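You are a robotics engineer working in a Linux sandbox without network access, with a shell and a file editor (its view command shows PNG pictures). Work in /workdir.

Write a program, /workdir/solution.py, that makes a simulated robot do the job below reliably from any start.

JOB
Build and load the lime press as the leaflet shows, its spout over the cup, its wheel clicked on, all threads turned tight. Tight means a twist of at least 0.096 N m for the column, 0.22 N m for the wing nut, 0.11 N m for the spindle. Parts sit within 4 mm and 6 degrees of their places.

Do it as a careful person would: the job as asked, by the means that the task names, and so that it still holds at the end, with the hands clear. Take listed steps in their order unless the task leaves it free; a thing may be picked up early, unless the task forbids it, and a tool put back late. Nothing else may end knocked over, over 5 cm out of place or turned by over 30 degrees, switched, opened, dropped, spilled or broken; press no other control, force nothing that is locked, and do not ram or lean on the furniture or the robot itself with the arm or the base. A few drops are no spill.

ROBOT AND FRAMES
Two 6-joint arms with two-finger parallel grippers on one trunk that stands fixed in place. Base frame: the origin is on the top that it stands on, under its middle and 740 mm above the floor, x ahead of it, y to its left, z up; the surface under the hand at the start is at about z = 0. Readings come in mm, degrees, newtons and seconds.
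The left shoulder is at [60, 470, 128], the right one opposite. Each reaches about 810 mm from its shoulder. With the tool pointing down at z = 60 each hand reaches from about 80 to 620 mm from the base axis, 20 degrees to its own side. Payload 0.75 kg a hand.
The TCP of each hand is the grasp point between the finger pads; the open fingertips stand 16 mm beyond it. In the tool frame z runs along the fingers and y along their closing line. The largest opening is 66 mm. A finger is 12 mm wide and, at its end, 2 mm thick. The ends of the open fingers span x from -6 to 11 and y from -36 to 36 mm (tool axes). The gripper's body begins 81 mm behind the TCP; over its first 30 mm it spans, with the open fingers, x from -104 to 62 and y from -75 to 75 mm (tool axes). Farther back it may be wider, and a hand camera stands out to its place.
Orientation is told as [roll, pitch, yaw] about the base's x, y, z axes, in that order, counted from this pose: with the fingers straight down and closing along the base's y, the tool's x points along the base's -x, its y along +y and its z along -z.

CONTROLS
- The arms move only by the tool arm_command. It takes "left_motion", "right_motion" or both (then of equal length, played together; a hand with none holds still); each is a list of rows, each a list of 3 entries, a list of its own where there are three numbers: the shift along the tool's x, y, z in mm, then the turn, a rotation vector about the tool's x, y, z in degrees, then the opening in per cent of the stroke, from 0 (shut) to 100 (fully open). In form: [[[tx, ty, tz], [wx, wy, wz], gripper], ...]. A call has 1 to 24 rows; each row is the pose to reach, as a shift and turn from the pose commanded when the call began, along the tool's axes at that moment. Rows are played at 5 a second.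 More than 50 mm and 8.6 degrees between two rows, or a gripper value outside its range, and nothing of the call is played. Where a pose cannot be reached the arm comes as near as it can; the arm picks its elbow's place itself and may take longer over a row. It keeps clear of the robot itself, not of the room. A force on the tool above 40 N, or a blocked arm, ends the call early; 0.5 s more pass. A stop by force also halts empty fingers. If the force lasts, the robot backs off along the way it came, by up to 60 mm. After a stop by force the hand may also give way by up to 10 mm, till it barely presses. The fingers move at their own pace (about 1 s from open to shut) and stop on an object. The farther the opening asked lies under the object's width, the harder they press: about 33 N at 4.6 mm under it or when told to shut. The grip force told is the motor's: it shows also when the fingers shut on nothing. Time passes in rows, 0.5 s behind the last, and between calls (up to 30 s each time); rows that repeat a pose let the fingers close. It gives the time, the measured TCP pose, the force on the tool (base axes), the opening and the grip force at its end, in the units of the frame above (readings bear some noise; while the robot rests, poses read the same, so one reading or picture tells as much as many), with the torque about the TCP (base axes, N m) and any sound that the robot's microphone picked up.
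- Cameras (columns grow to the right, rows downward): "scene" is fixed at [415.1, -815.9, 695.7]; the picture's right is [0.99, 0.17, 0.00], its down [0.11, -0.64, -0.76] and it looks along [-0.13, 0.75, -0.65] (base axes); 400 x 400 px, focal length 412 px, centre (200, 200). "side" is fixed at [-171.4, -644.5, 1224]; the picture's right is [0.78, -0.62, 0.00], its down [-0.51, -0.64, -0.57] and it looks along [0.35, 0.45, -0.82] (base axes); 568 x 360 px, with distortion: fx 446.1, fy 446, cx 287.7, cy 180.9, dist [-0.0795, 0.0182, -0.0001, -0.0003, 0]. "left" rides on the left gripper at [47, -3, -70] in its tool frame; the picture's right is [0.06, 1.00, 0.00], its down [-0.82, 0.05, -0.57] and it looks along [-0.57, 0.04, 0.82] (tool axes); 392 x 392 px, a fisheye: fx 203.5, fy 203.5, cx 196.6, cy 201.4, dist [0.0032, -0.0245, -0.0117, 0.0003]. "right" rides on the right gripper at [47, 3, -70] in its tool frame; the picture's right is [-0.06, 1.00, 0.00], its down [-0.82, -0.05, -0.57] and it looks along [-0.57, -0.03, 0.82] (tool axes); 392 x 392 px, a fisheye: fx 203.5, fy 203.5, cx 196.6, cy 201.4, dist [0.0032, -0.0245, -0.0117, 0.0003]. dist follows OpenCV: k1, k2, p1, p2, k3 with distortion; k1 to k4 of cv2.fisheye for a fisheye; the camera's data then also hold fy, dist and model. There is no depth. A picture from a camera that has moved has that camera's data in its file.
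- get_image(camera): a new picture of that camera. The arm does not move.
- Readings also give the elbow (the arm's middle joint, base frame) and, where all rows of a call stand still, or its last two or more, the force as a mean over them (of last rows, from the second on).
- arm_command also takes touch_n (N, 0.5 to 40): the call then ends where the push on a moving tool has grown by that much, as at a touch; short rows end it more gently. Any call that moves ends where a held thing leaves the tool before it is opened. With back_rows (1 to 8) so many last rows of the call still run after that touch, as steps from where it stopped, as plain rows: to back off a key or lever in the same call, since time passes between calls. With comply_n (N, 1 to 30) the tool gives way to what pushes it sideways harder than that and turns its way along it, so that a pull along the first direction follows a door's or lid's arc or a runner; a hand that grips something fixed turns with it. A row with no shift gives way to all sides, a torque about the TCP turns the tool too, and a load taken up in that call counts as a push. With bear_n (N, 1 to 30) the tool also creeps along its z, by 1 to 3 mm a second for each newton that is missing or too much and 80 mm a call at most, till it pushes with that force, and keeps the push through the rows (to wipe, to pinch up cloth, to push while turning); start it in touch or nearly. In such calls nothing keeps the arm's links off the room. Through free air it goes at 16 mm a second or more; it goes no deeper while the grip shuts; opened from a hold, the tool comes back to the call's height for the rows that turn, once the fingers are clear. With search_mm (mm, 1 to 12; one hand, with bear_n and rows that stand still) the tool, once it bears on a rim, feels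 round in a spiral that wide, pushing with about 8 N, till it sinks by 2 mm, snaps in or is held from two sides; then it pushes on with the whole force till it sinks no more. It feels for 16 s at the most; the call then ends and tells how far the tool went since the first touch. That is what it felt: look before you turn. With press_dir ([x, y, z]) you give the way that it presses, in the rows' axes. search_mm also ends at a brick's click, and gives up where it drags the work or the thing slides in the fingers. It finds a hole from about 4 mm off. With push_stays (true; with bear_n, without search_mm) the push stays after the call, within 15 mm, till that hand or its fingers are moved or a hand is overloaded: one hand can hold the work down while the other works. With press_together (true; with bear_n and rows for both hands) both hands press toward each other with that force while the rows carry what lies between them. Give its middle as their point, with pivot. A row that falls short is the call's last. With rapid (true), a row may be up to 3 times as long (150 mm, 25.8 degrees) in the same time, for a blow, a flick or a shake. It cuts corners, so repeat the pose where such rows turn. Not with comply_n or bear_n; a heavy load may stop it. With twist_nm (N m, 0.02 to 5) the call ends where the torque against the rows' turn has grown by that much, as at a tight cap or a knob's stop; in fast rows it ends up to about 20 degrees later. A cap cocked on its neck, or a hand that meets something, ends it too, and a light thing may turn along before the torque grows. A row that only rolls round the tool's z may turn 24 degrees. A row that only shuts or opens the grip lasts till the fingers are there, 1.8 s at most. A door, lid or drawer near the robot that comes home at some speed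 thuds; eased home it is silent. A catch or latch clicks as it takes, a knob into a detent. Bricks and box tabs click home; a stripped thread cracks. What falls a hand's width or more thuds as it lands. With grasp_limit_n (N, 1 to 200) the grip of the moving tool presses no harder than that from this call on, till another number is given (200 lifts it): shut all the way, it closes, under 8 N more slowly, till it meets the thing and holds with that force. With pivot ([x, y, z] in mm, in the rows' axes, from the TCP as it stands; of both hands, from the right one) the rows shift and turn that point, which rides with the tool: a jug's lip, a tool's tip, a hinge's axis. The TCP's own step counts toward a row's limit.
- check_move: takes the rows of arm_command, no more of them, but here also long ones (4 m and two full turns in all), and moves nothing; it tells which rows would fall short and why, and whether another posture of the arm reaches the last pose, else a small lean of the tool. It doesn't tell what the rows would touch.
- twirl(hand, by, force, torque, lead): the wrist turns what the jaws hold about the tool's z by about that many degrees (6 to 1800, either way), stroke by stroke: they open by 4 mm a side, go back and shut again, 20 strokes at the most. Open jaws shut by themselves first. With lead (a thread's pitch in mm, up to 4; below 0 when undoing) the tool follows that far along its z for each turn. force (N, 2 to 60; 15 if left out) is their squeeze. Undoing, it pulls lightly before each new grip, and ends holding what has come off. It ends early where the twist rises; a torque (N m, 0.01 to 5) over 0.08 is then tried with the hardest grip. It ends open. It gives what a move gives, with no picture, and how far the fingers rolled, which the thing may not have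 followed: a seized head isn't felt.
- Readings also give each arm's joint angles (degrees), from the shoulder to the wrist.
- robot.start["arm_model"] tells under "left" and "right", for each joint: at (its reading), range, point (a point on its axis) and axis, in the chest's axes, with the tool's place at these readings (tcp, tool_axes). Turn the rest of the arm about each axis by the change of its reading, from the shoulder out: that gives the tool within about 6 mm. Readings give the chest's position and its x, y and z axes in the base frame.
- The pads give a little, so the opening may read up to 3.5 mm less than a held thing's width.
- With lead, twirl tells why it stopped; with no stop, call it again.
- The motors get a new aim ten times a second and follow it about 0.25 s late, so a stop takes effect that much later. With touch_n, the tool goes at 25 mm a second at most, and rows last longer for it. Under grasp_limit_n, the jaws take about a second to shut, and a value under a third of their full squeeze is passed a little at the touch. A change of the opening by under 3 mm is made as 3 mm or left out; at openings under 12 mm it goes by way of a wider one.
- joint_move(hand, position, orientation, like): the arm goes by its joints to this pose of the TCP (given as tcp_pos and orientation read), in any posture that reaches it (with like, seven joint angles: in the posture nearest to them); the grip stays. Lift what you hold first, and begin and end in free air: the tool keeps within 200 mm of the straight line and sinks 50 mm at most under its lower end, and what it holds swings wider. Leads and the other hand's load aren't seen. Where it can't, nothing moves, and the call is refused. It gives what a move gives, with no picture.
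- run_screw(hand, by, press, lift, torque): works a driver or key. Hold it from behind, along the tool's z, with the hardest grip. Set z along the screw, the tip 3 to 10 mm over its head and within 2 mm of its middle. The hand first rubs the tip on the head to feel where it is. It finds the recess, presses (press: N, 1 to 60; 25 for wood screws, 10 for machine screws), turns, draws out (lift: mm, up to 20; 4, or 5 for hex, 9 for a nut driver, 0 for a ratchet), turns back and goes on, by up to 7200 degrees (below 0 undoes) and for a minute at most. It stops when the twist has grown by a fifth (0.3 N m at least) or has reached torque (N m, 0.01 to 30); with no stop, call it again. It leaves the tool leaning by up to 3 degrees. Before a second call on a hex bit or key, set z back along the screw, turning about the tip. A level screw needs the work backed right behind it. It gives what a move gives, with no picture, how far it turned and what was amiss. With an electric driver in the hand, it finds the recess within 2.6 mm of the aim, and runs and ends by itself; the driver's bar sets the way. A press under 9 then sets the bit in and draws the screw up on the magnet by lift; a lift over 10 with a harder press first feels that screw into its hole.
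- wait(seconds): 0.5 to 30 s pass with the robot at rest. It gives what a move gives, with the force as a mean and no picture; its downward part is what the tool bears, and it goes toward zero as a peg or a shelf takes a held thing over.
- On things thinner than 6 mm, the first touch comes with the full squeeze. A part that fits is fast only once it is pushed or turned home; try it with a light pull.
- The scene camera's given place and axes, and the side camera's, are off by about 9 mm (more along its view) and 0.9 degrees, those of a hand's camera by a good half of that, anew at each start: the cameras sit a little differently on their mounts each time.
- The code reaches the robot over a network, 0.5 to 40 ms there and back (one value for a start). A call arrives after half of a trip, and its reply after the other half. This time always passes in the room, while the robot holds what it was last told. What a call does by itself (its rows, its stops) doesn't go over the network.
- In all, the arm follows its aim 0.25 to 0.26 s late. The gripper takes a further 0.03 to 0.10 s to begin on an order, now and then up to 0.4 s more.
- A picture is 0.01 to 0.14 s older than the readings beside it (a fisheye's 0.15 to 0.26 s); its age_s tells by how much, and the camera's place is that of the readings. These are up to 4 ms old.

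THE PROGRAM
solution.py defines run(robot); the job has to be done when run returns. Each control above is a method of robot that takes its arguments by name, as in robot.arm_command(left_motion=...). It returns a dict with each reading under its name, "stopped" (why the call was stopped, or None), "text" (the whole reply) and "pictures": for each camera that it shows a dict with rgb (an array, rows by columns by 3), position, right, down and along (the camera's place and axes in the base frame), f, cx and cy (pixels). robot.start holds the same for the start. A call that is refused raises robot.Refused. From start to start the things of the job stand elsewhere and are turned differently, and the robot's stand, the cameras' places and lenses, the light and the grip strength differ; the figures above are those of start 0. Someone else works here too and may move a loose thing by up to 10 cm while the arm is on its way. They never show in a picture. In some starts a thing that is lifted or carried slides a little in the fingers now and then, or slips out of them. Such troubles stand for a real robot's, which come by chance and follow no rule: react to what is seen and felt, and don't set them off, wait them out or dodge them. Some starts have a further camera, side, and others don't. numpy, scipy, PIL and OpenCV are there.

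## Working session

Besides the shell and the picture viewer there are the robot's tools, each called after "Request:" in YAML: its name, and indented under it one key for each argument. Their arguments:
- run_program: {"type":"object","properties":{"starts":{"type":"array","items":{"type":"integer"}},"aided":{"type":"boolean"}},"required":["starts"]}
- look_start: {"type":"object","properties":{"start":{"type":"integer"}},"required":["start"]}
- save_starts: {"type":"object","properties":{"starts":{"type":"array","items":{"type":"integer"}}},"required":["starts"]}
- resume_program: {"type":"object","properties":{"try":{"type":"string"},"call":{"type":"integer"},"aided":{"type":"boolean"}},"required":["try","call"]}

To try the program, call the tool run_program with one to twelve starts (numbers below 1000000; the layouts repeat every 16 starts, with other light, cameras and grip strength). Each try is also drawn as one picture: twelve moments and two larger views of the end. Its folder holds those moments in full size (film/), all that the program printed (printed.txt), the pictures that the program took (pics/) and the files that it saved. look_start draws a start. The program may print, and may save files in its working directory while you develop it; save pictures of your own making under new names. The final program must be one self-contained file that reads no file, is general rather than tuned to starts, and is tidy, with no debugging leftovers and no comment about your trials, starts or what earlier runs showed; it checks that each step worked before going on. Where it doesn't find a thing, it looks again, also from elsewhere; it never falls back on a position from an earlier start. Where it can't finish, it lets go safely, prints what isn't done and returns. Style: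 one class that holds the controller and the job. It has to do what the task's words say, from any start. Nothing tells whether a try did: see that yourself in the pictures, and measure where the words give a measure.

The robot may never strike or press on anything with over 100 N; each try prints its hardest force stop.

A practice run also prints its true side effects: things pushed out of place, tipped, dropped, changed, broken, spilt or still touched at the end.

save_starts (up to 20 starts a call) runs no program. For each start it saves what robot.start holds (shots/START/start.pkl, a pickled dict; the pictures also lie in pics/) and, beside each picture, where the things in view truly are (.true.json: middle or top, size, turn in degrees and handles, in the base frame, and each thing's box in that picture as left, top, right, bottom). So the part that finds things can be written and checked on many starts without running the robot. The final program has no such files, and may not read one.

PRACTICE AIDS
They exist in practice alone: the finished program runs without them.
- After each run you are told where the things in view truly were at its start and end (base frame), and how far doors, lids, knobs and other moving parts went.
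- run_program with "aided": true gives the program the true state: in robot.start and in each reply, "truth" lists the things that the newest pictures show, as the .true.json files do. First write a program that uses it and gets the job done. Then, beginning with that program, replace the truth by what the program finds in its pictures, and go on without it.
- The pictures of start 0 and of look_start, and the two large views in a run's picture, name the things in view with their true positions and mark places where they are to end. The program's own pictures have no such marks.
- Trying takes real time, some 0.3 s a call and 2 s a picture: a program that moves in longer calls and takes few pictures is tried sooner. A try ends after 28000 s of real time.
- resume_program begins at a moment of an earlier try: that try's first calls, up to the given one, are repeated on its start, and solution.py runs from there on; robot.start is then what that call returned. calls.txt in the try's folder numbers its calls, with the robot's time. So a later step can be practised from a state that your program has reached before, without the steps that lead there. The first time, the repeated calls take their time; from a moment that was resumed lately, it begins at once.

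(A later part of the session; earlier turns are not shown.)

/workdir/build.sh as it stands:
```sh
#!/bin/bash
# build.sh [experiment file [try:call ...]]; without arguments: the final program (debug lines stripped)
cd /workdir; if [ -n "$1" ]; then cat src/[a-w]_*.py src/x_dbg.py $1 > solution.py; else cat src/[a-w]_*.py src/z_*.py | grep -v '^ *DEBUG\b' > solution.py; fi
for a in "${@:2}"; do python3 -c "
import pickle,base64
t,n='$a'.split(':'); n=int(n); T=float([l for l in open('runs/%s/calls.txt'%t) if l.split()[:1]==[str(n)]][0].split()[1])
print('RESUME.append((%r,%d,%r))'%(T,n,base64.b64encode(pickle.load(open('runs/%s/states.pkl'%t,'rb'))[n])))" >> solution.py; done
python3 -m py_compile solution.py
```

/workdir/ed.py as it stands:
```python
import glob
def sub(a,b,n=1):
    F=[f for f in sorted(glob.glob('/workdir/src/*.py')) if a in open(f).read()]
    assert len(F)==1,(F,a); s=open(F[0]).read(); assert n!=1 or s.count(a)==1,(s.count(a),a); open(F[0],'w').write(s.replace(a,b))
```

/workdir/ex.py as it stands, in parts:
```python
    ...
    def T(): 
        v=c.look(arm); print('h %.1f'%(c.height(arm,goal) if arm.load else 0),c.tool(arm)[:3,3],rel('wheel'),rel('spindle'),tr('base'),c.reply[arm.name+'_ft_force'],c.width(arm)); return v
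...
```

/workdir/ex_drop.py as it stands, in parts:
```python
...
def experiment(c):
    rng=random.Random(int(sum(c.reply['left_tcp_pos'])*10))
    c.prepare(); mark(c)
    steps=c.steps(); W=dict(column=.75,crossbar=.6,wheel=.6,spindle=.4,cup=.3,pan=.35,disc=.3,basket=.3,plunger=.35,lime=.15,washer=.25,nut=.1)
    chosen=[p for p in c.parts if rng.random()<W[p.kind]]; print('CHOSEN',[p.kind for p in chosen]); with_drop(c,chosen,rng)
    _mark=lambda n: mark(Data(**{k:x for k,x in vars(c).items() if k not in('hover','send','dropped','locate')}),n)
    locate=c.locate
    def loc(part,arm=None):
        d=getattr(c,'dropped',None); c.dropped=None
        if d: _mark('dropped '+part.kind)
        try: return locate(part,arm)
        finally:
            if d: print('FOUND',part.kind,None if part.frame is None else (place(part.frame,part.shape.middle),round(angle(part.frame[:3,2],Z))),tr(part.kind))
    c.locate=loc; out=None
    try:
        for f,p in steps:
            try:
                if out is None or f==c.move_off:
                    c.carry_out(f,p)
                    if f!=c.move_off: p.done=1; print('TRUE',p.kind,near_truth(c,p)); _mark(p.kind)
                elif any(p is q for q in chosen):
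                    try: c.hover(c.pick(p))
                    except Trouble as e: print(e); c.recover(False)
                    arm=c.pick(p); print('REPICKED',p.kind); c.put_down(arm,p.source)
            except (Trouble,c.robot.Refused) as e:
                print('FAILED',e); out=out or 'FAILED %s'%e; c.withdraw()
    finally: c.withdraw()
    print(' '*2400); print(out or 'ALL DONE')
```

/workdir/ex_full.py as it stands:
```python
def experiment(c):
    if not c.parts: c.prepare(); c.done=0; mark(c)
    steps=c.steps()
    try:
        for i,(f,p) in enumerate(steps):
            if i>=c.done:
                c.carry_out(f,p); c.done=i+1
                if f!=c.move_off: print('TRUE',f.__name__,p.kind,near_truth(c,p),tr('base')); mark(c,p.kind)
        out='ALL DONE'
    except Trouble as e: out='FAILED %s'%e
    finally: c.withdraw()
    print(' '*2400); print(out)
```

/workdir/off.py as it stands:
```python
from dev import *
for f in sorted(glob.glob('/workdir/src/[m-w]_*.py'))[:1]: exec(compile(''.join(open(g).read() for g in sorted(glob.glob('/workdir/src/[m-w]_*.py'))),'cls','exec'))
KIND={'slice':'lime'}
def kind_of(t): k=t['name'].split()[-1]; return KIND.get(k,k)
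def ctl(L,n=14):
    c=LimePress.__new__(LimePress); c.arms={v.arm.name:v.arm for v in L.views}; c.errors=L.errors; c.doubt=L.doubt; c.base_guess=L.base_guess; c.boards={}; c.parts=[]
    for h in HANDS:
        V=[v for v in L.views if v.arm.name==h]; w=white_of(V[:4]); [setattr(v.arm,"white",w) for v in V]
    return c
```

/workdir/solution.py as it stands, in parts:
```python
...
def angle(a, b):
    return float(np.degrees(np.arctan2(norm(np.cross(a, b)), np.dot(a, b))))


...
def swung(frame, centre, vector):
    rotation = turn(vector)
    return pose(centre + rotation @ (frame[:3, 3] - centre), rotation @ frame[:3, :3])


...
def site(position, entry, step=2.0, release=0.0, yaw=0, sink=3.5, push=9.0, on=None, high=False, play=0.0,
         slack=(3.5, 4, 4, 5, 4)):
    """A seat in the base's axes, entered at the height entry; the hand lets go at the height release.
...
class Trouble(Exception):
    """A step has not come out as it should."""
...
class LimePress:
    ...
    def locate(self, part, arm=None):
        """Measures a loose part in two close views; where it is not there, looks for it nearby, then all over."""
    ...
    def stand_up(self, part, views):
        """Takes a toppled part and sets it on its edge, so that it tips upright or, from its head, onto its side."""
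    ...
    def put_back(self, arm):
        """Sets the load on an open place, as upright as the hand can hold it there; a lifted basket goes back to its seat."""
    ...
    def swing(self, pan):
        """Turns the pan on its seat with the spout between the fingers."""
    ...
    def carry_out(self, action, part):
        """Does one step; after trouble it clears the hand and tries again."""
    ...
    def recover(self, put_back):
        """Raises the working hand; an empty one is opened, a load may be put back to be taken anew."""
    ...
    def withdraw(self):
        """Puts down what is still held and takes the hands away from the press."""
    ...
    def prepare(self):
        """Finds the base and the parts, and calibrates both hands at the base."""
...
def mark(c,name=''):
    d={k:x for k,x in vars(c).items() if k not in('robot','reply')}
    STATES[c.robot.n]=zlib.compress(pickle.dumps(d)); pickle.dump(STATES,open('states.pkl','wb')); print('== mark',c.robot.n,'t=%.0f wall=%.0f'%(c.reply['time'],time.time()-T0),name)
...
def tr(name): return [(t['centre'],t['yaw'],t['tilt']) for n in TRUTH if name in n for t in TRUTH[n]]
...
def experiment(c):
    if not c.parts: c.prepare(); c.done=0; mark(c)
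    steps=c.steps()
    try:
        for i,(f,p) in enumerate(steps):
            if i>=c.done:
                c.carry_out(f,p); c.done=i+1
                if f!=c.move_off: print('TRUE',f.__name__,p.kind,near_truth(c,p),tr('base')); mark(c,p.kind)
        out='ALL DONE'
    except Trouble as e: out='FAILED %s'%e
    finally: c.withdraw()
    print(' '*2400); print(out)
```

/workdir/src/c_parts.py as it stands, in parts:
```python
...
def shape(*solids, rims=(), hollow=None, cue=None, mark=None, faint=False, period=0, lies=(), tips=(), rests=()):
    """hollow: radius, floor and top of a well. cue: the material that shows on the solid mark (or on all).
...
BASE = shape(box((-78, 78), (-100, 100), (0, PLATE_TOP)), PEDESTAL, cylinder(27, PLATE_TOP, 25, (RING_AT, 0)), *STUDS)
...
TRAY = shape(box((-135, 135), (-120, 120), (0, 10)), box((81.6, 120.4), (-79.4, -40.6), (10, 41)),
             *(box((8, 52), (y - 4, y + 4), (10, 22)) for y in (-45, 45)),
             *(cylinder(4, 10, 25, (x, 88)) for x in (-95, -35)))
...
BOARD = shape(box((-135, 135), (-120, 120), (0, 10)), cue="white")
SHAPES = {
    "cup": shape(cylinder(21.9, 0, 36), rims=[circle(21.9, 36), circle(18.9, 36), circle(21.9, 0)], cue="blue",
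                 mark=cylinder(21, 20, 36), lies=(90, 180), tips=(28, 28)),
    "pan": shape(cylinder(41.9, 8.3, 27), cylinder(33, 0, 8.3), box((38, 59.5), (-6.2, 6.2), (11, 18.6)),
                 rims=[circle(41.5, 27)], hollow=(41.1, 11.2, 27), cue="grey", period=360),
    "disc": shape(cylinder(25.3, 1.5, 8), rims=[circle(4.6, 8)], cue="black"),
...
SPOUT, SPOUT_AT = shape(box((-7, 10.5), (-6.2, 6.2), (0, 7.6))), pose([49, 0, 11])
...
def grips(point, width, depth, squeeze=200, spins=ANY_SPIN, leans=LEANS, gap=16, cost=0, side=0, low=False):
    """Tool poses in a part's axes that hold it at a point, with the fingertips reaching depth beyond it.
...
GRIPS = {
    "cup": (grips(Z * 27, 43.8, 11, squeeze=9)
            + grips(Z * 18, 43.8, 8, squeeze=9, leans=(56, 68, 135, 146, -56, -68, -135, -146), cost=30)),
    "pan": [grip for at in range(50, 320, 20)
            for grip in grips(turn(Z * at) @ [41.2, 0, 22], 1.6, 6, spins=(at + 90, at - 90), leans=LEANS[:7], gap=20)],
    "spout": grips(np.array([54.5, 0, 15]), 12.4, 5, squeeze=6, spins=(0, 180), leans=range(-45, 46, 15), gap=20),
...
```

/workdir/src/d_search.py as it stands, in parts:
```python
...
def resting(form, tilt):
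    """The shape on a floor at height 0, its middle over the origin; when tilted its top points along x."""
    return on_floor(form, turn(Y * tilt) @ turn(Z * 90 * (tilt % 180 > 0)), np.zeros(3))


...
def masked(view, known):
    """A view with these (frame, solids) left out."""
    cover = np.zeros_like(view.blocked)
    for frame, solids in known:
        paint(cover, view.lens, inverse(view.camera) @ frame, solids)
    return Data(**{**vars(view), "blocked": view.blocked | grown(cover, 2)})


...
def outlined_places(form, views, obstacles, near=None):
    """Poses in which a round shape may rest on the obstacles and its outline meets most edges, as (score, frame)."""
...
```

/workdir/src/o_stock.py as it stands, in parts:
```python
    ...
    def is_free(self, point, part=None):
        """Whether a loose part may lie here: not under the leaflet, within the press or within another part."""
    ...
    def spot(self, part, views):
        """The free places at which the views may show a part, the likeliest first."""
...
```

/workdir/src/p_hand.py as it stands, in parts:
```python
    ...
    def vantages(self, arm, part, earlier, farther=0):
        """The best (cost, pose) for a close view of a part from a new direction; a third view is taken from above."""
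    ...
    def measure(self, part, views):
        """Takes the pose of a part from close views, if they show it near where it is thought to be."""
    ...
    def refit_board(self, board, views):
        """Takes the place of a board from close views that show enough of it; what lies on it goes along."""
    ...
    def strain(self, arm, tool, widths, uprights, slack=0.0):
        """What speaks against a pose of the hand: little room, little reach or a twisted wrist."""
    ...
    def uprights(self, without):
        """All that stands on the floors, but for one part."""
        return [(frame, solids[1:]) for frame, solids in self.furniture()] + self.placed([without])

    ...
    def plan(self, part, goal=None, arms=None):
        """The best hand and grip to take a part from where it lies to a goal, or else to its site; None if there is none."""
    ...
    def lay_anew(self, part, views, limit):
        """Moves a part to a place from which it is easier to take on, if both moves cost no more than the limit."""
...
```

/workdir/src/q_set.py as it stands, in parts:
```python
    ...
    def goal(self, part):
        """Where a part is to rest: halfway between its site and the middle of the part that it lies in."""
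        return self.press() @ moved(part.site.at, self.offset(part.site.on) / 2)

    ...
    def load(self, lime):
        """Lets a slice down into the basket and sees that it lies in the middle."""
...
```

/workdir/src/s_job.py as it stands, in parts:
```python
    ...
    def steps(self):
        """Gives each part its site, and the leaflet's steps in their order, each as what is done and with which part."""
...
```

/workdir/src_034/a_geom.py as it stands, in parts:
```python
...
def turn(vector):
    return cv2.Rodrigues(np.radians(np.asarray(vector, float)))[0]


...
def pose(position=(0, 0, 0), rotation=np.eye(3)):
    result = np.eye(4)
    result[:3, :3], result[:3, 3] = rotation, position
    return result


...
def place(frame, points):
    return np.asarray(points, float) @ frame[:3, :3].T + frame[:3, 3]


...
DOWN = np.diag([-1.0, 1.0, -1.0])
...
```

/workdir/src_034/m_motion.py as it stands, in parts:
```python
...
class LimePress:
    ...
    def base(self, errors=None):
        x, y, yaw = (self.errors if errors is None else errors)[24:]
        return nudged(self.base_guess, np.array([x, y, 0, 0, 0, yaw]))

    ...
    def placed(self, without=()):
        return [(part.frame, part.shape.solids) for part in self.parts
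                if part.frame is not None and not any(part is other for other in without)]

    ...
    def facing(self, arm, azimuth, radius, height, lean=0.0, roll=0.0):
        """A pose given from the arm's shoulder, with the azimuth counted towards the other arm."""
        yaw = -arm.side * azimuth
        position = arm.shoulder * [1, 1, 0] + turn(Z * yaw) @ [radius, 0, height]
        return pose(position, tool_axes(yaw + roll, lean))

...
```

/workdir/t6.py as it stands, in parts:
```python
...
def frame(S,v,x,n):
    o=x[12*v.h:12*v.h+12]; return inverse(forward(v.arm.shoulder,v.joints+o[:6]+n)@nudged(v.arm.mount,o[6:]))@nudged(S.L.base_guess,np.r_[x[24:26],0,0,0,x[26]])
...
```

```bash
cd /workdir && cat > t71.py <<'EOF'
from off import *
import zlib,re,random
def near_truth(c,p): return ''
def state(run,n):
    S=pickle.load(open(f'runs/{run}/states.pkl','rb')); c=LimePress.__new__(LimePress); vars(c).update(pickle.loads(zlib.decompress(S[n])))
    for p in c.parts: p.shape=SHAPES[p.kind]
    for k,b in c.boards.items(): b.shape=TRAY if k=='tray' else BOARD
    c.reply={'left_grip_width':66,'right_grip_width':66,'time':1}
    c.allowed=lambda *a:True
    for a in c.arms.values(): setpose(c,a,c.facing(a,10,270,230))
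    return c
def setpose(c,a,T):
    M=T[:3,:3]@DOWN; h=a.name
    c.reply[h+'_tcp_pos']=T[:3,3]; c.reply[h+'_orientation']=np.degrees([np.arctan2(M[2,1],M[2,2]),-np.arcsin(M[2,0]),np.arctan2(M[1,0],M[0,0])])
def marks(run,name): return [int(m) for m in re.findall(r'== mark (\d+) \S+ \S+ %s\n'%name,open(f'runs/{run}/printed.txt').read())]
def P(c,kind,i=0): return [p for p in c.parts if p.kind==kind][i]
if __name__=='__main__':
  for run in ['033_start%d'%s for s in (16,17,18,20,21,23,24,25,27,28,30,31)]:
    for name in ('pan','plunger'):
        for mk in marks(run,name):
            c=state(run,mk); c.steps(); pan=P(c,'pan'); out=[]
            for yaw in (-18,-6,6,18):
                pan.frame=c.goal(pan)@pose(rotation=turn(Z*yaw)); aimed=c.goal(pan)
                obstacles, back = c.uprights(pan) + [(pan.frame, pan.shape.solids[:2])], pose(-Z * 35)
                options = [(grip.cost + sum(c.strain(arm, frame @ tool, (grip.opening, grip.width), obstacles) for frame in (pan.frame, aimed) for tool in (grip.tool, grip.tool @ back)), arm, grip) for arm in c.arms.values() for grip in GRIPS["spout"]]
                cost,arm,grip=min(options,key=lambda o:o[0]); out.append('%s %d %.0f'%(arm.name[0],grip.lean,cost))
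            pan.frame=c.goal(pan); sp=Data(kind="spout", shape=SPOUT, frame=pan.frame @ SPOUT_AT); t=time.time()
            v=[[round(x[0]) for x in c.vantages(a,sp,[])] for a in c.arms.values()]
            print(run,name,out,v,'%.1fs'%(time.time()-t),flush=True)
EOF
python3 t71.py
```

```text
033_start16 pan ['l 15 18', 'l 15 19', 'r 15 19', 'r 15 17'] [[12, 14, 16], [5, 6, 6]] 0.1s
033_start17 pan ['l 15 17', 'l 15 18', 'r 15 18', 'r 15 16'] [[12, 14, 17], [5, 5, 6]] 0.1s
033_start17 plunger ['l 15 17', 'l 15 18', 'r 15 19', 'r 15 17'] [[12, 17, 22], [8, 11, 12]] 0.2s
033_start18 pan ['l 15 18', 'l 15 19', 'r 15 19', 'r 15 18'] [[12, 14, 16], [5, 6, 6]] 0.1s
033_start18 plunger ['l 15 18', 'l 15 19', 'r 15 19', 'r 15 18'] [[12, 14, 17], [8, 10, 11]] 0.1s
033_start20 pan ['l 15 16', 'l 15 17', 'l 15 18', 'l 15 19'] [[10, 12, 13], [6, 7, 7]] 0.1s
033_start20 plunger ['l 15 16', 'l 15 17', 'l 15 18', 'l 15 19'] [[10, 12, 16], [9, 11, 12]] 0.1s
033_start21 pan ['l 15 16', 'l 15 18', 'r 15 18', 'r 15 16'] [[10, 12, 13], [5, 6, 6]] 0.1s
033_start21 plunger ['l 15 16', 'l 15 18', 'r 15 18', 'r 15 16'] [[10, 12, 16], [8, 11, 12]] 0.1s
033_start23 pan ['r 15 20', 'r 15 19', 'r 15 17', 'r 15 16'] [[31, 32, 32], [4, 5, 5]] 0.2s
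033_start23 plunger ['r 15 24', 'r 15 23', 'r 15 20', 'r 15 18'] [[37, 38, 40], [6, 8, 10]] 0.2s
033_start24 pan ['l 15 17', 'l 15 18', 'r 15 18', 'r 15 16'] [[10, 12, 14], [5, 6, 6]] 0.1s
033_start24 plunger ['l 15 18', 'l 15 20', 'r 15 20', 'r 15 19'] [[10, 12, 18], [8, 11, 12]] 0.1s
033_start25 pan ['l 15 18', 'l 15 19', 'r 15 19', 'r 15 18'] [[12, 14, 15], [5, 6, 6]] 0.1s
033_start25 plunger ['l 15 18', 'l 15 19', 'r 15 19', 'r 15 18'] [[12, 14, 17], [8, 10, 11]] 0.1s
033_start27 pan ['l 15 16', 'l 15 18', 'r 15 18', 'r 15 17'] [[10, 12, 14], [5, 6, 6]] 0.1s
033_start27 plunger ['l 15 16', 'l 15 18', 'r 15 18', 'r 15 17'] [[10, 12, 16], [8, 11, 12]] 0.1s
033_start28 pan ['l 15 18', 'l 15 19', 'r 15 19', 'r 15 18'] [[12, 14, 16], [5, 6, 6]] 0.1s
033_start28 plunger ['l 30 30', 'l 30 31', 'r 15 31', 'r 15 28'] [[12, 14, 17], [8, 11, 12]] 0.1s
033_start30 pan ['r 15 20', 'r 15 19', 'r 15 18', 'r 15 16'] [[32, 32, 32], [5, 5, 6]] 0.2s
033_start30 plunger ['r 15 20', 'r 15 19', 'r 15 18', 'r 15 16'] [[36, 37, 38], [6, 8, 10]] 0.2s
033_start31 pan ['l 15 16', 'l 15 18', 'r 15 18', 'r 15 16'] [[10, 12, 13], [5, 6, 6]] 0.1s
033_start31 plunger ['l 15 16', 'l 15 18', 'r 15 18', 'r 15 16'] [[10, 12, 14], [7, 8, 11]] 0.1s
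```

```bash
cd /workdir && grep -n "column\|mark\|nudge" runs/034_start34/printed.txt | cut -c1-220 | sed -n 1,70p; cat show.py | head -40
```

```text
1:== mark 64 t=94 wall=202 
2:CHOSEN ['crossbar', 'column', 'column', 'cup', 'wheel', 'pan', 'washer']
9:== mark 92 t=127 wall=243 dropped cup
20:== mark 132 t=176 wall=301 cup
27:== mark 159 t=213 wall=344 dropped pan
38:== mark 202 t=268 wall=414 pan
47:== mark 237 t=309 wall=468 disc
56:== mark 267 t=347 wall=513 basket
64:== mark 297 t=385 wall=559 lime
73:== mark 333 t=427 wall=610 lime
83:== mark 365 t=467 wall=659 plunger
84:  measure column [ 417.9 -212.9   95.9] [-0.0, -0.0, 1.0] support 0.68 colour 0.82
85:  plan column right lean 20 w 19.2 cost 6
88:DROP column 2 384
89:the column has slipped out of the fingers.
90:== mark 393 t=504 wall=712 dropped column
94:  measure column [ 444.6 -191.7   94.8] [-0.01, 0.0, 1.0] support 0.50 colour 0.83
95:FOUND column (array([ 444.6, -191.7,   94.8]), 1) [([447.0, -190.0, 94.0], -105.0, 0), ([417.0, -271.0, 94.0], -94.0, 0)]
96:  measure column [ 444.1 -191.3   95. ] [-0.01, -0.0, 1.0] support 0.74 colour 0.79
97:  plan column right lean 20 w 19.2 cost 6
102:  wind column left lean 0.2 start -90 friction 0.03
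114:TRUE column ([22.0, 70.0, 102.0], -96.0, 0)
115:== mark 515 t=678 wall=1006 column
116:  measure column [ 413.5 -272.7   95. ] [-0.01, 0.0, 1.0] support 0.57 colour 0.69
117:  plan column right lean 0 w 19.2 cost 0
120:DROP column 2 531
121:the column has slipped out of the fingers.
122:== mark 540 t=710 wall=1042 dropped column
126:  measure column [ 327.  -107.8   99.4] [0.0, 0.0, 1.0] support 0.19 colour 0.17
130:  measure column [ 417.3 -129.9   17.4] [0.21, 0.97, -0.11] support 0.60 colour 0.55
134:  measure column [ 416.8 -129.8   18.7] [0.22, 0.97, -0.11] support 0.58 colour 0.55
135:FOUND column (array([ 416.8, -129.8,   18.7]), 96) [([328.0, 40.0, 102.0], -96.0, 0), ([419.0, -127.0, 15.0], 15.0, 95)]
139:  measure column [ 416.9 -129.6   18.1] [0.21, 0.97, -0.1] support 0.55 colour 0.55
140:  nudge [ 0.3 -1.   0. ] [402.  -74.   18.5] cost 79
144:  measure column [ 423.3 -138.2   14.2] [0.26, 0.96, -0.12] support 0.52 colour 0.66
145:  nudge [-0.7  0.7  0. ] [ 445.3 -164.2   20.5] cost 146
149:  measure column [ 402.3 -122.    16. ] [0.31, 0.95, -0.1] support 0.50 colour 0.68
150:  nudge [0.7 0.7 0. ] [ 366.4 -157.9   20.5] cost 166
154:  measure column [ 413.4 -118.    16.3] [0.27, 0.96, -0.1] support 0.53 colour 0.64
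155:  nudge [-0.3  1.   0. ] [ 426.6 -167.3   20.5] cost 57
159:  measure column [ 402.  -110.2   17.3] [0.28, 0.96, -0.09] support 0.47 colour 0.53
160:no hand can take the column to its place.
164:  measure column [ 402.5 -109.8   16.5] [0.28, 0.96, -0.08] support 0.47 colour 0.58
168:  measure column [ 402.3 -110.    16.6] [0.28, 0.96, -0.08] support 0.47 colour 0.59
169:no hand can take the column to its place.
173:  measure column [ 402.  -110.1   17.6] [0.28, 0.96, -0.09] support 0.47 colour 0.56
177:  measure column [ 402.4 -109.7   16.5] [0.28, 0.96, -0.08] support 0.50 colour 0.55
178:no hand can take the column to its place.
182:  measure column [ 402.5 -109.6   17.1] [0.28, 0.96, -0.08] support 0.48 colour 0.52
186:  measure column [ 402.7 -108.5   17.4] [0.28, 0.95, -0.11] support 0.45 colour 0.53
187:no hand can take the column to its place.
191:  measure column [ 402.4 -110.1   16.5] [0.28, 0.96, -0.08] support 0.47 colour 0.60
195:  measure column [ 402.7 -108.5   17.3] [0.29, 0.95, -0.1] support 0.51 colour 0.60
196:no hand can take the column to its place.
200:  measure column [ 402.3 -110.1   17.2] [0.28, 0.96, -0.08] support 0.47 colour 0.54
204:  measure column [ 402.9 -110.5   15.3] [0.29, 0.95, -0.1] support 0.60 colour 0.53
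205:no hand can take the column to its place.
206:FAILED the column cannot be fitted
213:== mark 893 t=1051 wall=1493 dropped crossbar
227:== mark 933 t=1101 wall=1550 dropped washer
239:== mark 964 t=1142 wall=1592 dropped wheel
248:FAILED the column cannot be fitted
from dev import *
def overlay(L,v,kinds=None,half=100,k=2,centre=None,frames=()):
    base=nudged(L.base_guess,np.r_[v.errors[24:26],0,0,0,v.errors[26]]); eye=v.camera[:3,3]
    tool=v.camera@inverse(v.mount); A=[];B=[]
    for kind,f in list(v.parts)+list(frames):
        if f is not None and kind!=v.load and (kinds is None or kind in kinds): A.append(project(v,place(f,outline(SHAPES[kind],place(inverse(f),eye),0.02)[:,0])))
    if v.load: f=tool@v.hold; B.append(project(v,place(f,outline(SHAPES[v.load],place(inverse(f),eye),0.02)[:,0])))
    C=project(v,place(base,base_edges(place(inverse(base),eye))[::2,0]))
    pts=[np.vstack(A or [[[-99,-99]]]),np.vstack(B or [[[-99,-99]]]),C]
    tf=getattr(v,'tray',None) if hasattr(v,'tray') else getattr(L,'tray',None)
    if tf is not None: pts.append(project(v,place(tf,outline(TRAY,place(inverse(tf),eye),0.02)[:,0])))
    return draw(v.rgb,pts,np.array(centre or (196,170)),half,k)
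if __name__=='__main__':
    L=load(sys.argv[1]); a=[x for x in sys.argv[2:] if '=' not in x]; o=dict(x.split('=') for x in sys.argv[2:] if '=' in x)
    if not a: print(' | '.join('%d %s %s %s n%d'%(i,v.arm.name[0],v.tag,v.load or '',v.n) for i,v in enumerate(L.views) if v.tag not in('survey','view_base'))); sys.exit()
    if 'mark' in o:
        import zlib; sys.modules['__main__'].Data=Data; L.tray=pickle.loads(zlib.decompress(pickle.load(open(f'runs/{sys.argv[1]}/states.pkl','rb'))[int(o['mark'])]))['boards']['tray'].frame
    half=int(o.get('half',100)); k=int(o.get('k',2))
    ims=[overlay(L,L.views[int(i)],o['kinds'].split(',') if 'kinds' in o else None,half,k,eval(o.get('c','None'))) for i in a]
    n=int(o.get('cols',3)); ims+=[0*ims[0]]*(-len(ims)%n if len(ims)>n else 0)
    cv2.imwrite('v/s.png',np.vstack([np.hstack(ims[i:i+n]) for i in range(0,len(ims),n)]))
```

```bash
cd /workdir && python3 show.py 034_start34 | tr '|' '\n' | sed -n 60,100p | tr '\n' '|'; ls runs/034_start34/ runs/034_start34/film; python3 - <<'EOF'
from t71 import *
c=state('034_start34',540); print(c.base()); print({k:b.frame for k,b in c.boards.items()}); print([(p.kind,place(p.frame,p.shape.middle).round()) for p in c.parts])
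EOF
```

```text
 85 r look_at  n399 | 86 r look_at  n402 | 87 r look_at  n405 | 88 r grasp  n408 | 89 r sight_site column n418 | 90 l sight_site  n431 | 91 l sight_site  n440 | 92 l sight_site  n455 | 93 l sight_site  n469 | 94 l sight_site  n479 | 95 l sight_site  n497 | 96 r look_at  n519 | 97 r look_at  n522 | 98 r grasp  n525 | 101 r look_at  n543 | 102 r look_at  n546 | 103 r look_at  n549 | 104 r look_at  n552 | 105 r look_at  n555 | 106 r look_at  n558 | 107 r look_at  n584 | 108 r look_at  n587 | 109 r look_at  n614 | 110 r look_at  n617 | 111 r look_at  n642 | 112 r look_at  n645 | 113 r look_at  n670 | 114 r look_at  n673 | 117 r look_at  n700 | 118 r look_at  n703 | 119 r look_at  n706 | 120 r look_at  n709 | 123 r look_at  n736 | 124 r look_at  n739 | 125 r look_at  n742 | 126 r look_at  n745 | 129 r look_at  n772 | 130 r look_at  n775 | 131 r look_at  n778 | 132 r look_at  n781 | 135 r look_at  n808 |runs/034_start34/:
calls.txt
film
film.png
log.pkl
pics
printed.txt
solution.py
states.pkl

runs/034_start34/film:
00_0s.png
01_36s.png
02_93s.png
03_149s.png
04_207s.png
05_286s.png
06_397s.png
07_544s.png
08_705s.png
09_870s.png
10_1016s.png
11_1170s.png
[[  1.     0.     0.   303.74]
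 [ -0.     1.     0.   -31.08]
 [  0.     0.     1.     0.  ]
 [  0.     0.     0.     1.  ]]
{'board': array([[  1.  ,   0.  ,  -0.  , 318.58],
       [ -0.  ,   1.  ,   0.  , 222.88],
       [  0.  ,  -0.  ,   1.  ,   0.6 ],
       [  0.  ,   0.  ,   0.  ,   1.  ]]), 'tray': array([[   1.  ,    0.08,   -0.  ,  312.24],
       [  -0.08,    1.  ,   -0.  , -292.39],
       [   0.  ,    0.  ,    1.  ,    0.27],
       [   0.  ,    0.  ,    0.  ,    1.  ]])}
[('crossbar', array([ 343., -291.,   28.])), ('column', array([327.,  39., 102.])), ('column', array([ 376., -192.,   88.])), ('cup', array([257., -30.,  36.])), ('lime', array([327., -31.,  77.])), ('lime', array([329., -32.,  89.])), ('plunger', array([326., -31., 124.])), ('wheel', array([ 426., -419.,   18.])), ('disc', array([326., -31.,  67.])), ('pan', array([328., -31.,  66.])), ('basket', array([327., -31.,  94.])), ('nut', array([ 199., -371.,   18.])), ('nut', array([ 279., -271.,   19.])), ('washer', array([ 225., -195.,   24.])), ('washer', array([ 284., -200.,   23.])), ('spindle', array([ 451., -309.,   15.]))]
```

```bash
cd /workdir && python3 show.py 034_start34 105 106 113 114 kinds=column half=150 k=2 cols=2
```

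```text
(no output)
```

View /workdir/v/s.png

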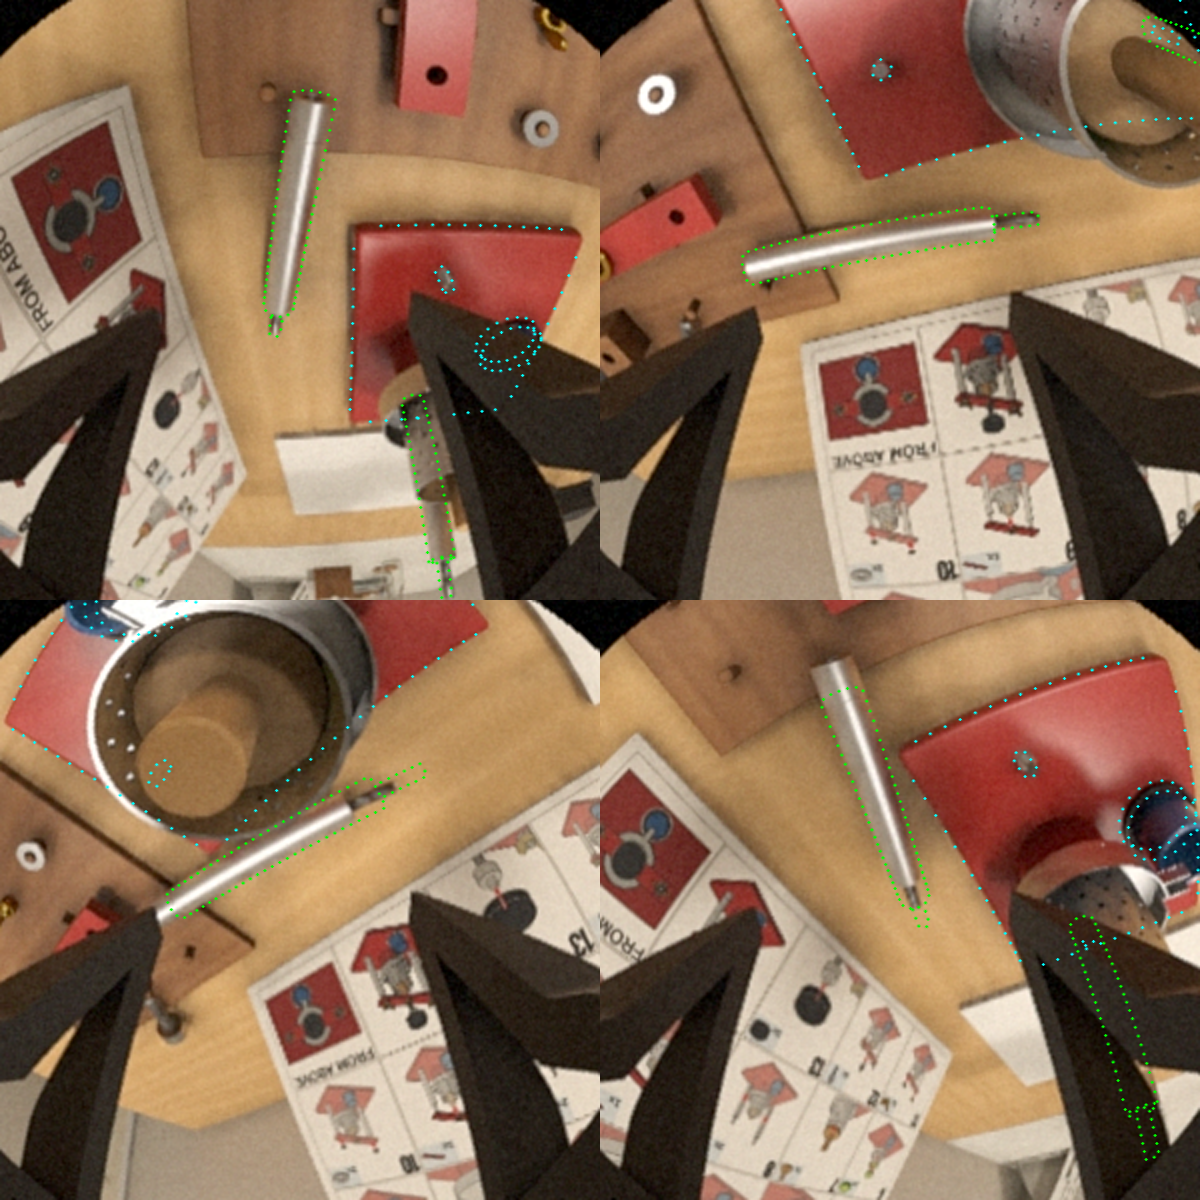

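```bash
cd /workdir && python3 - <<'EOF'
from ed import sub
sub('''               + [grip for at in (108, 88) for grip in grips(Z * at, 19.2, 7, leans=(46, 56, 64, 75), gap=12, cost=30)]),''',
'''               + [grip for at in (108, 88) for grip in grips(Z * at, 19.2, 7, leans=(46, 56, 64, 75), gap=12, cost=30)]
               + [grip for at in (72, 45) for grip in grips(Z * at, 19.2, 7, leans=(70, 90, 110, -90), gap=12, cost=110 - at)]),''')
EOF
cat > t72.py <<'EOF'
from t71 import *
L=load('034_start34'); c=state('034_start34',540); c.steps(); part=P(c,'column',1)
for i in (107,114,120):
    part.frame=[f for k,f in L.views[i].parts if k=='column'][1]; part.fallen=True
    c.boards['tray'].frame=pose([341,-277,0],turn(Z*-3))
    print(place(part.frame,part.shape.middle), c.plan(part))
    def grasp(part,plan,views): print('  grasp',plan.arm.name,plan.grip.lean,plan.grip.point,plan.cost); return plan.arm
    c.grasp=grasp; c.lift=lambda a:a
    def put(arm,goal):
        part.frame=goal; p=c.plan(part); print('  put',place(goal,part.shape.middle),goal[:3,2],p and (p.arm.name,p.grip.lean,p.grip.point,p.cost))
    c.put_down=put; t=time.time()
    print(c.lay_anew(part,[L.views[i]],np.inf) if 1 else 0,time.time()-t)
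EOF
sed -i 's/^def state(run,n):/def state(run,n):/' t71.py; python3 - <<'EOF'
import re
s=open('/workdir/t72.py').read().replace("c.lay_anew(part,[L.views[i]],np.inf)","c.lay_anew(part,[Data(arm=c.arms['right'])],np.inf)")
open('/workdir/t72.py','w').write(s)
EOF
python3 t72.py
```

```text
[ 423.86 -155.67   18.14] namespace(arm=namespace(name='right', side=-1, errors=slice(12, 24, None), shoulder=array([  60., -470.,  128.]), lens=namespace(f=203.5, centre=array([196.6, 201.4]), dist=array([ 0.  , -0.02, -0.01,  0.  ])), mount=array([[ -0.06,  -0.82,  -0.57,  47.68],
       [  1.  ,  -0.05,  -0.03,   3.05],
       [ -0.  ,  -0.57,   0.82, -70.3 ],
       [  0.  ,   0.  ,   0.  ,   1.  ]]), play=array([-0.31,  0.6 , -0.6 ,  0.16,  0.25, -0.41]), white=array([5.15, 5.07, 4.95]), local=array([0., 0., 0., 0., 0., 0.]), opening=66.0, load=None, hold=None, grip=namespace(tool=array([[ -0.87,  -0.5 ,   0.  ,   2.6 ],
       [ -0.5 ,   0.87,   0.  ,   1.5 ],
       [  0.  ,   0.  ,  -1.  , 129.5 ],
       [  0.  ,   0.  ,   0.  ,   1.  ]]), point=array([  0.,   0., 126.]), lean=0, width=19.2, squeeze=200, depth=13, low=False, side=0, opening=35.2, cost=0.0)), grip=namespace(tool=array([[-0.07, -0.97,  0.25, -2.17],
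       [-0.25,  0.26,  0.93, -8.11],
       [-0.97,  0.  , -0.26, 93.36],
       [ 0.  ,  0.  ,  0.  ,  1.  ]]), point=array([ 0.,  0., 88.]), lean=75, width=19.2, squeeze=200, depth=7, low=False, side=0, opening=31.2, cost=48.75), tool=array([[  -0.21,   -0.98,   -0.05,  425.91],
       [  -0.91,    0.21,   -0.35, -145.22],
       [   0.35,   -0.03,   -0.93,   25.5 ],
       [   0.  ,    0.  ,    0.  ,    1.  ]]), hold=array([[-0.07, -0.25, -0.97, 88.  ],
       [-0.97,  0.26, -0.  , -0.  ],
       [ 0.25,  0.93, -0.26, 32.28],
       [ 0.  ,  0.  ,  0.  ,  1.  ]]), cost=np.float64(73.50382974599184), touch=False)
  grasp right 75 [ 0.  0. 88.] 64.46966826362518
  put [ 309.05 -491.79    9.65] [ 1.   -0.09 -0.  ] ('right', 56, array([  0.,   0., 126.]), np.float64(44.315079027656765))
True 2.8727517127990723
[406.44 -91.94  16.29] namespace(arm=namespace(name='left', side=1, errors=slice(0, 12, None), shoulder=array([ 60., 470., 128.]), lens=namespace(f=203.5, centre=array([196.6, 201.4]), dist=array([ 0.  , -0.02, -0.01,  0.  ])), mount=array([[  0.06,  -0.82,  -0.57,  47.06],
       [  1.  ,   0.05,   0.04,  -3.21],
       [ -0.  ,  -0.58,   0.82, -70.42],
       [  0.  ,   0.  ,   0.  ,   1.  ]]), play=array([ 0.31, -0.63,  0.6 , -0.23, -0.19,  0.04]), white=array([5.05, 5.02, 4.98]), local=array([0., 0., 0., 0., 0., 0.]), opening=66.0, load=None, hold=None, grip=namespace(tool=array([[-0.47,  0.87,  0.17, -0.04],
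       [ 0.81,  0.5 , -0.3 ,  0.08],
       [-0.34,  0.  , -0.94, 58.01],
       [ 0.  ,  0.  ,  0.  ,  1.  ]]), point=array([ 0.,  0., 49.]), lean=20, width=17.4, squeeze=200, depth=8, low=False, side=0, opening=33.4, cost=5.0)), grip=namespace(tool=array([[ -0.11,  -0.97,   0.23,  -0.47],
       [ -0.42,   0.26,   0.87,  -1.77],
       [ -0.9 ,   0.  ,  -0.44, 130.23],
       [  0.  ,   0.  ,   0.  ,   1.  ]]), point=array([  0.,   0., 126.]), lean=64, width=19.2, squeeze=200, depth=13, low=False, side=0, opening=35.2, cost=16.0), tool=array([[ -0.23,  -0.96,  -0.15, 419.66],
       [ -0.82,   0.28,  -0.5 , -45.86],
       [  0.52,   0.  ,  -0.85,  15.69],
       [  0.  ,   0.  ,   0.  ,   1.  ]]), hold=array([[ -0.11,  -0.42,  -0.9 , 116.25],
       [ -0.97,   0.26,  -0.  ,  -0.  ],
       [  0.23,   0.87,  -0.44,  61.13],
       [  0.  ,   0.  ,   0.  ,   1.  ]]), cost=np.float64(58.30306470950741), touch=False)
False 2.5618093013763428
[ 402.46 -109.75   16.52] None
  grasp right 90 [ 0.  0. 45.] 97.98595921654255
  put [ 309.05 -491.79    9.65] [ 1.   -0.09 -0.  ] ('right', 56, array([  0.,   0., 126.]), np.float64(47.57159503085382))
True 2.77775239944458
```

```bash
cd /workdir; grep -n "spindle\|mark 14" runs/034_start39/printed.txt | cut -c1-200 | sed -n 1,24p; python3 show.py 034_start39 215 216 kinds=spindle half=190 k=2 cols=2
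```

```text
311:== mark 1447 t=1969 wall=3022 nut
312:  measure spindle [ 506.1 -375.4   15.2] [-0.26, 0.96, -0.06] support 0.01 colour 0.01
313:  measure spindle [ 517.5 -278.    15.2] [0.84, 0.54, -0.06] support 0.01 colour 0.24
314:  measure spindle [ 539.8 -263.3   12. ] [0.09, -0.98, 0.16] support 0.13 colour 0.46
318:  measure spindle [ 339.7 -381.    45.6] [0.16, 0.22, 0.96] support 0.21 colour 0.41
322:  measure spindle [ 320.  -404.5   50. ] [-0.08, -0.19, 0.98] support 0.20 colour 0.14
326:  measure spindle [ 339.4 -381.4   45.6] [0.19, 0.23, 0.95] support 0.21 colour 0.40
330:  measure spindle [ 337.6 -383.    45.6] [-0.12, 0.08, 0.99] support 0.24 colour 0.52
334:  measure spindle [ 339.6 -383.2   46.7] [-0.21, 0.09, 0.97] support 0.25 colour 0.54
338:  measure spindle [ 337.8 -383.    45.6] [-0.13, 0.08, 0.99] support 0.23 colour 0.52
342:  measure spindle [ 245.5 -494.8   56. ] [0.04, -0.25, 0.97] support 0.07 colour 0.00
346:  measure spindle [ 317.  -438.2   39.5] [-0.09, -0.73, 0.68] support 0.22 colour 0.12
350:  measure spindle [ 351.7 -410.2   29.1] [-0.78, -0.44, 0.44] support 0.22 colour 0.75
354:  measure spindle [ 322.6 -418.3   46.6] [0.05, -0.27, 0.96] support 0.16 colour 0.15
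358:  measure spindle [ 166.3 -451.1   21.9] [-0.16, -0.92, 0.35] support 0.13 colour 0.34
362:  measure spindle [ 196.6 -408.6   35.1] [-0.26, 0.0, -0.97] support 0.18 colour 0.05
366:  measure spindle [ 319.5 -436.2   62.4] [0.06, -0.22, 0.98] support 0.21 colour 0.20
370:  measure spindle [ 325.8 -422.4   45.7] [0.1, -0.24, 0.97] support 0.18 colour 0.28
374:  measure spindle [ 199.5 -415.8   35.6] [-0.02, 0.01, -1.0] support 0.15 colour 0.00
378:  measure spindle [245.9 539.8   7. ] [0.93, 0.34, 0.16] support 0.09 colour 0.66
382:  measure spindle [428.  502.3   8.3] [0.4, 0.91, 0.15] support 0.12 colour 0.04
386:  measure spindle [447.5 533.3   9.8] [0.9, -0.42, 0.15] support 0.11 colour 0.45
390:  measure spindle [244.4 541.6   8.2] [0.93, 0.33, 0.18] support 0.09 colour 0.72
394:  measure spindle [388.8 531.3  20.7] [0.87, -0.38, 0.31] support 0.12 colour 0.52
```

View /workdir/v/s.png

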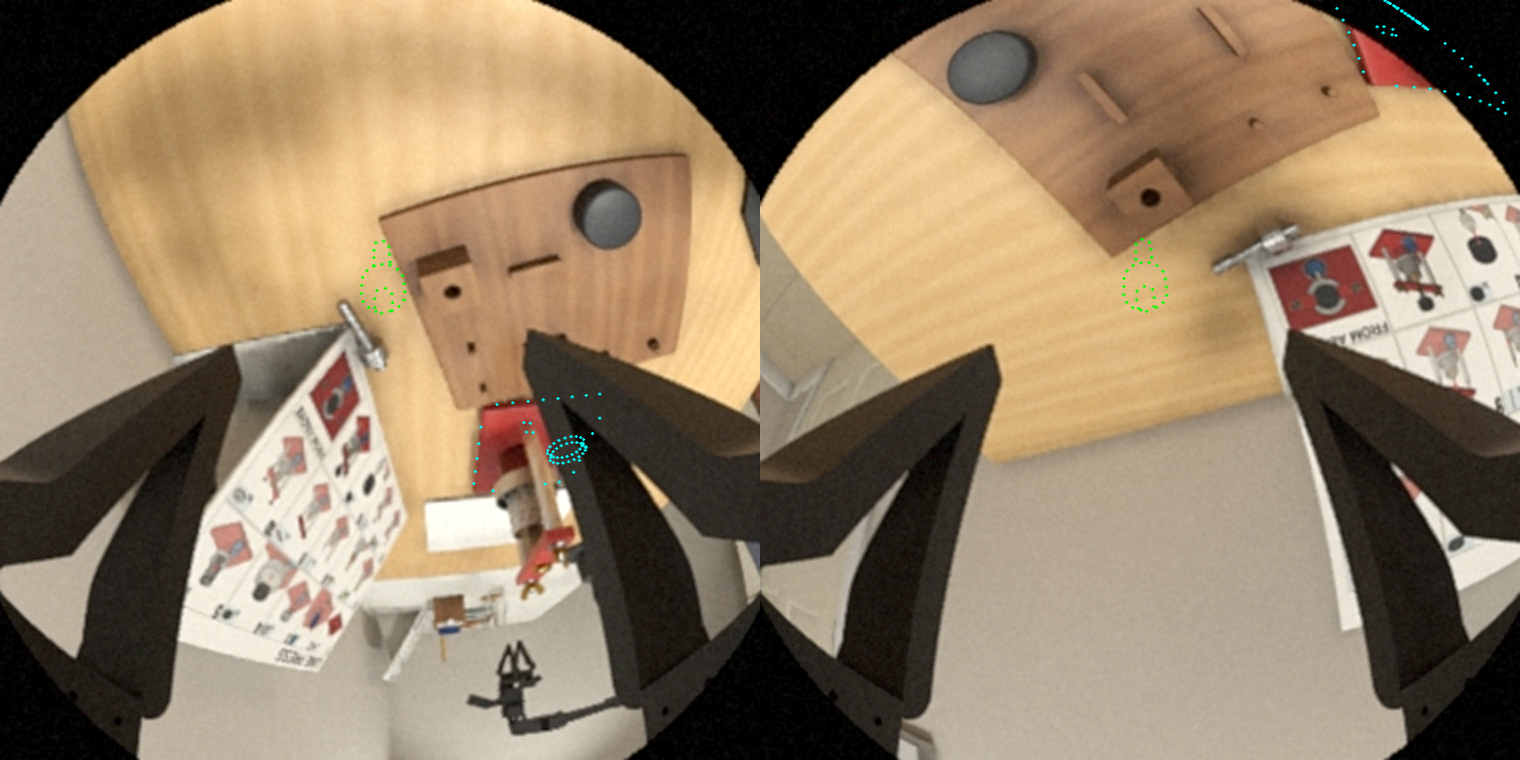

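```bash
cd /workdir && cat > t73.py <<'EOF'
from t71 import *
L=load('034_start39'); c=state('034_start39',1447); c.steps(); part=P(c,'spindle')
V=[L.views[i] for i in (215,216)]
c.refit_board(c.boards['tray'],[L.views[i] for i in (213,214)]); c.refit_board(c.boards['tray'],V); print(c.boards['tray'].frame[:2,3], c.base()[:2,3], place(part.frame,part.shape.middle))
part.fallen=True; part.frame=pose([506,-375,5]); part.misses=[]
form=part.shape
known=c.placed([part])+[(c.base(),BASE.solids[1:])]
F=outlined_places(form,[masked(v,known) for v in V],c.obstacles([part]))
print([(round(s,2),place(f,form.middle).round(),f[:3,2].round(1),c.is_free(place(f,form.middle),part)) for s,f in F[:6]])
print([place(f,form.middle).round() for f in c.spot(part,V)])
for i in (217,219):
    W=L.views[i:i+2]; part.frame=pose([547,-298,0],turn(Z*60))@resting(form,81); print(i,W[0].tag,c.measure(part,W))
print(c.plan(part))
EOF
python3 t73.py
```

```text
  board 0.66 [-12.11  41.47  10.15]
[ 358.13 -320.99] [353.09 -78.66] [ 520.12 -377.38   18.95]
[(np.float64(0.11), array([ 265., -520.,   16.]), array([-0.4,  0.9,  0.2]), True), (np.float64(0.1), array([ 279., -543.,   14.]), array([ 0.6, -0.8,  0.2]), True), (np.float64(0.09), array([ 274., -529.,   40.]), array([-0.1, -0. ,  1. ]), True), (np.float64(0.09), array([ 407., -162.,   32.]), array([-0.5, -0.9,  0.1]), True), (np.float64(0.08), array([ 543., -298.,   15.]), array([-0.4,  0.9,  0.1]), True), (np.float64(0.07), array([ 390., -181.,   26.]), array([-1. ,  0.2,  0.1]), True)]
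[array([ 561., -333.,   12.]), array([ 540., -299.,   12.]), array([ 265., -520.,   16.]), array([ 545., -304.,   12.]), array([ 567., -343.,   12.])]
    free [ 542.71 -296.45   15.06] [-0.31, 0.94, 0.16] score 0.08 support 0.55
    free [ 531.96 -317.61   21.4 ] [0.34, -0.93, -0.1] score 0.08 support 0.26
    free [ 543.67 -306.28   46.87] [-0.11, 0.15, -0.98] score 0.08 support 0.52
  measure spindle [ 542.71 -296.45   15.06] [-0.31, 0.94, 0.16] support 0.35 colour 0.44
217 look_at True
    free [ 524.13 -296.4    11.03] [-0.44, 0.89, 0.14] score 0.04 support 0.30
    free [ 521.6  -311.38   23.11] [0.88, -0.44, 0.17] score 0.03 support 0.12
    free [ 499.68 -297.86   10.48] [0.72, -0.68, 0.11] score 0.03 support 0.08
  measure spindle [ 524.13 -296.4    11.03] [-0.44, 0.89, 0.14] support 0.19 colour 0.02
219 look_at False
None
```

```bash
cd /workdir && cat > ex_stress.py <<'EOF'
import random
CHOSEN=[]
_hover=LimePress.hover
def hov(c,arm):
    goal=_hover(c,arm); part=arm.load
    if any(part is p for p in CHOSEN):
        CHOSEN[:]=[p for p in CHOSEN if p is not part]; c.put_back(arm); print('PUTBACK',part.kind,place(part.frame,part.shape.middle),round(angle(part.frame[:3,2],Z)),tr(part.kind)); raise Trouble('(put back)')
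    return goal
LimePress.hover=hov
def flip(c,wheel):
    global socket_down
    true=socket_down
    socket_down=lambda form,frame,views:(lambda f:swung(f,place(f,form.middle),f[:3,0]*180))(true(form,frame,views))
    try:
        wheel.fallen=True
        for _ in range(4):
            if not c.stand_up(wheel,c.locate(wheel)): break
            print('FLIP',tr('wheel'))
    except Trouble as e: print('FLIP',e); c.recover(True)
    finally: socket_down=true
    print('FLIPPED',tr('wheel')); mark(c,'flipped')
def experiment(c):
    rng=random.Random(int(sum(c.reply['left_tcp_pos'])*10))
    if not c.parts: c.prepare(); c.done=0; mark(c)
    steps=c.steps(); W=dict(column=.3,crossbar=.2,wheel=.1,spindle=.4,cup=.15,pan=.15,disc=.15,basket=.15,plunger=.15,lime=.08,washer=.2,nut=.15)
    CHOSEN[:]=[p for p in c.parts if rng.random()<W[p.kind]]; print('CHOSEN',[p.kind for p in CHOSEN]); aims=0
    try:
        for i,(f,p) in enumerate(steps):
            if i>=c.done:
                at=p.site.at; odd=rng.choice([-1,1])*rng.uniform(6,15)
                if p.kind=='pan' and f==c.stack and rng.random()<.7: p.site.at=at@pose(rotation=turn(Z*odd)); print('ASKEW %.0f'%odd)
                if f==c.aim:
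                    aims+=1
                    if aims==2 and rng.random()<.5:
                        p.site.at=at@pose(rotation=turn(Z*odd)); print('ASKEW %.0f'%odd)
                        try: c.swing(p)
                        except Trouble as e: print(e); c.recover(False)
                        p.site.at=at
                if p.kind=='wheel' and rng.random()<.5: flip(c,p)
                c.carry_out(f,p); c.done=i+1; p.site.at=at
                if f!=c.move_off: print('TRUE',f.__name__,p.kind,near_truth(c,p)); mark(c,p.kind)
        out='ALL DONE'
    except Trouble as e: out='FAILED %s'%e
    finally: c.withdraw()
    print(' '*2400); print(out)
EOF
./build.sh ex_stress.py && python3 lint.py solution.py | grep -v "unused local\|bad call shape"; cp -r src src_035
```

```text
unused globals ['STUD_TOP', 'say', 'P', 'run']
dup []
no attr was 2023
no attr was 2023
unused methods ['__init__', 'build']
clash set()
```

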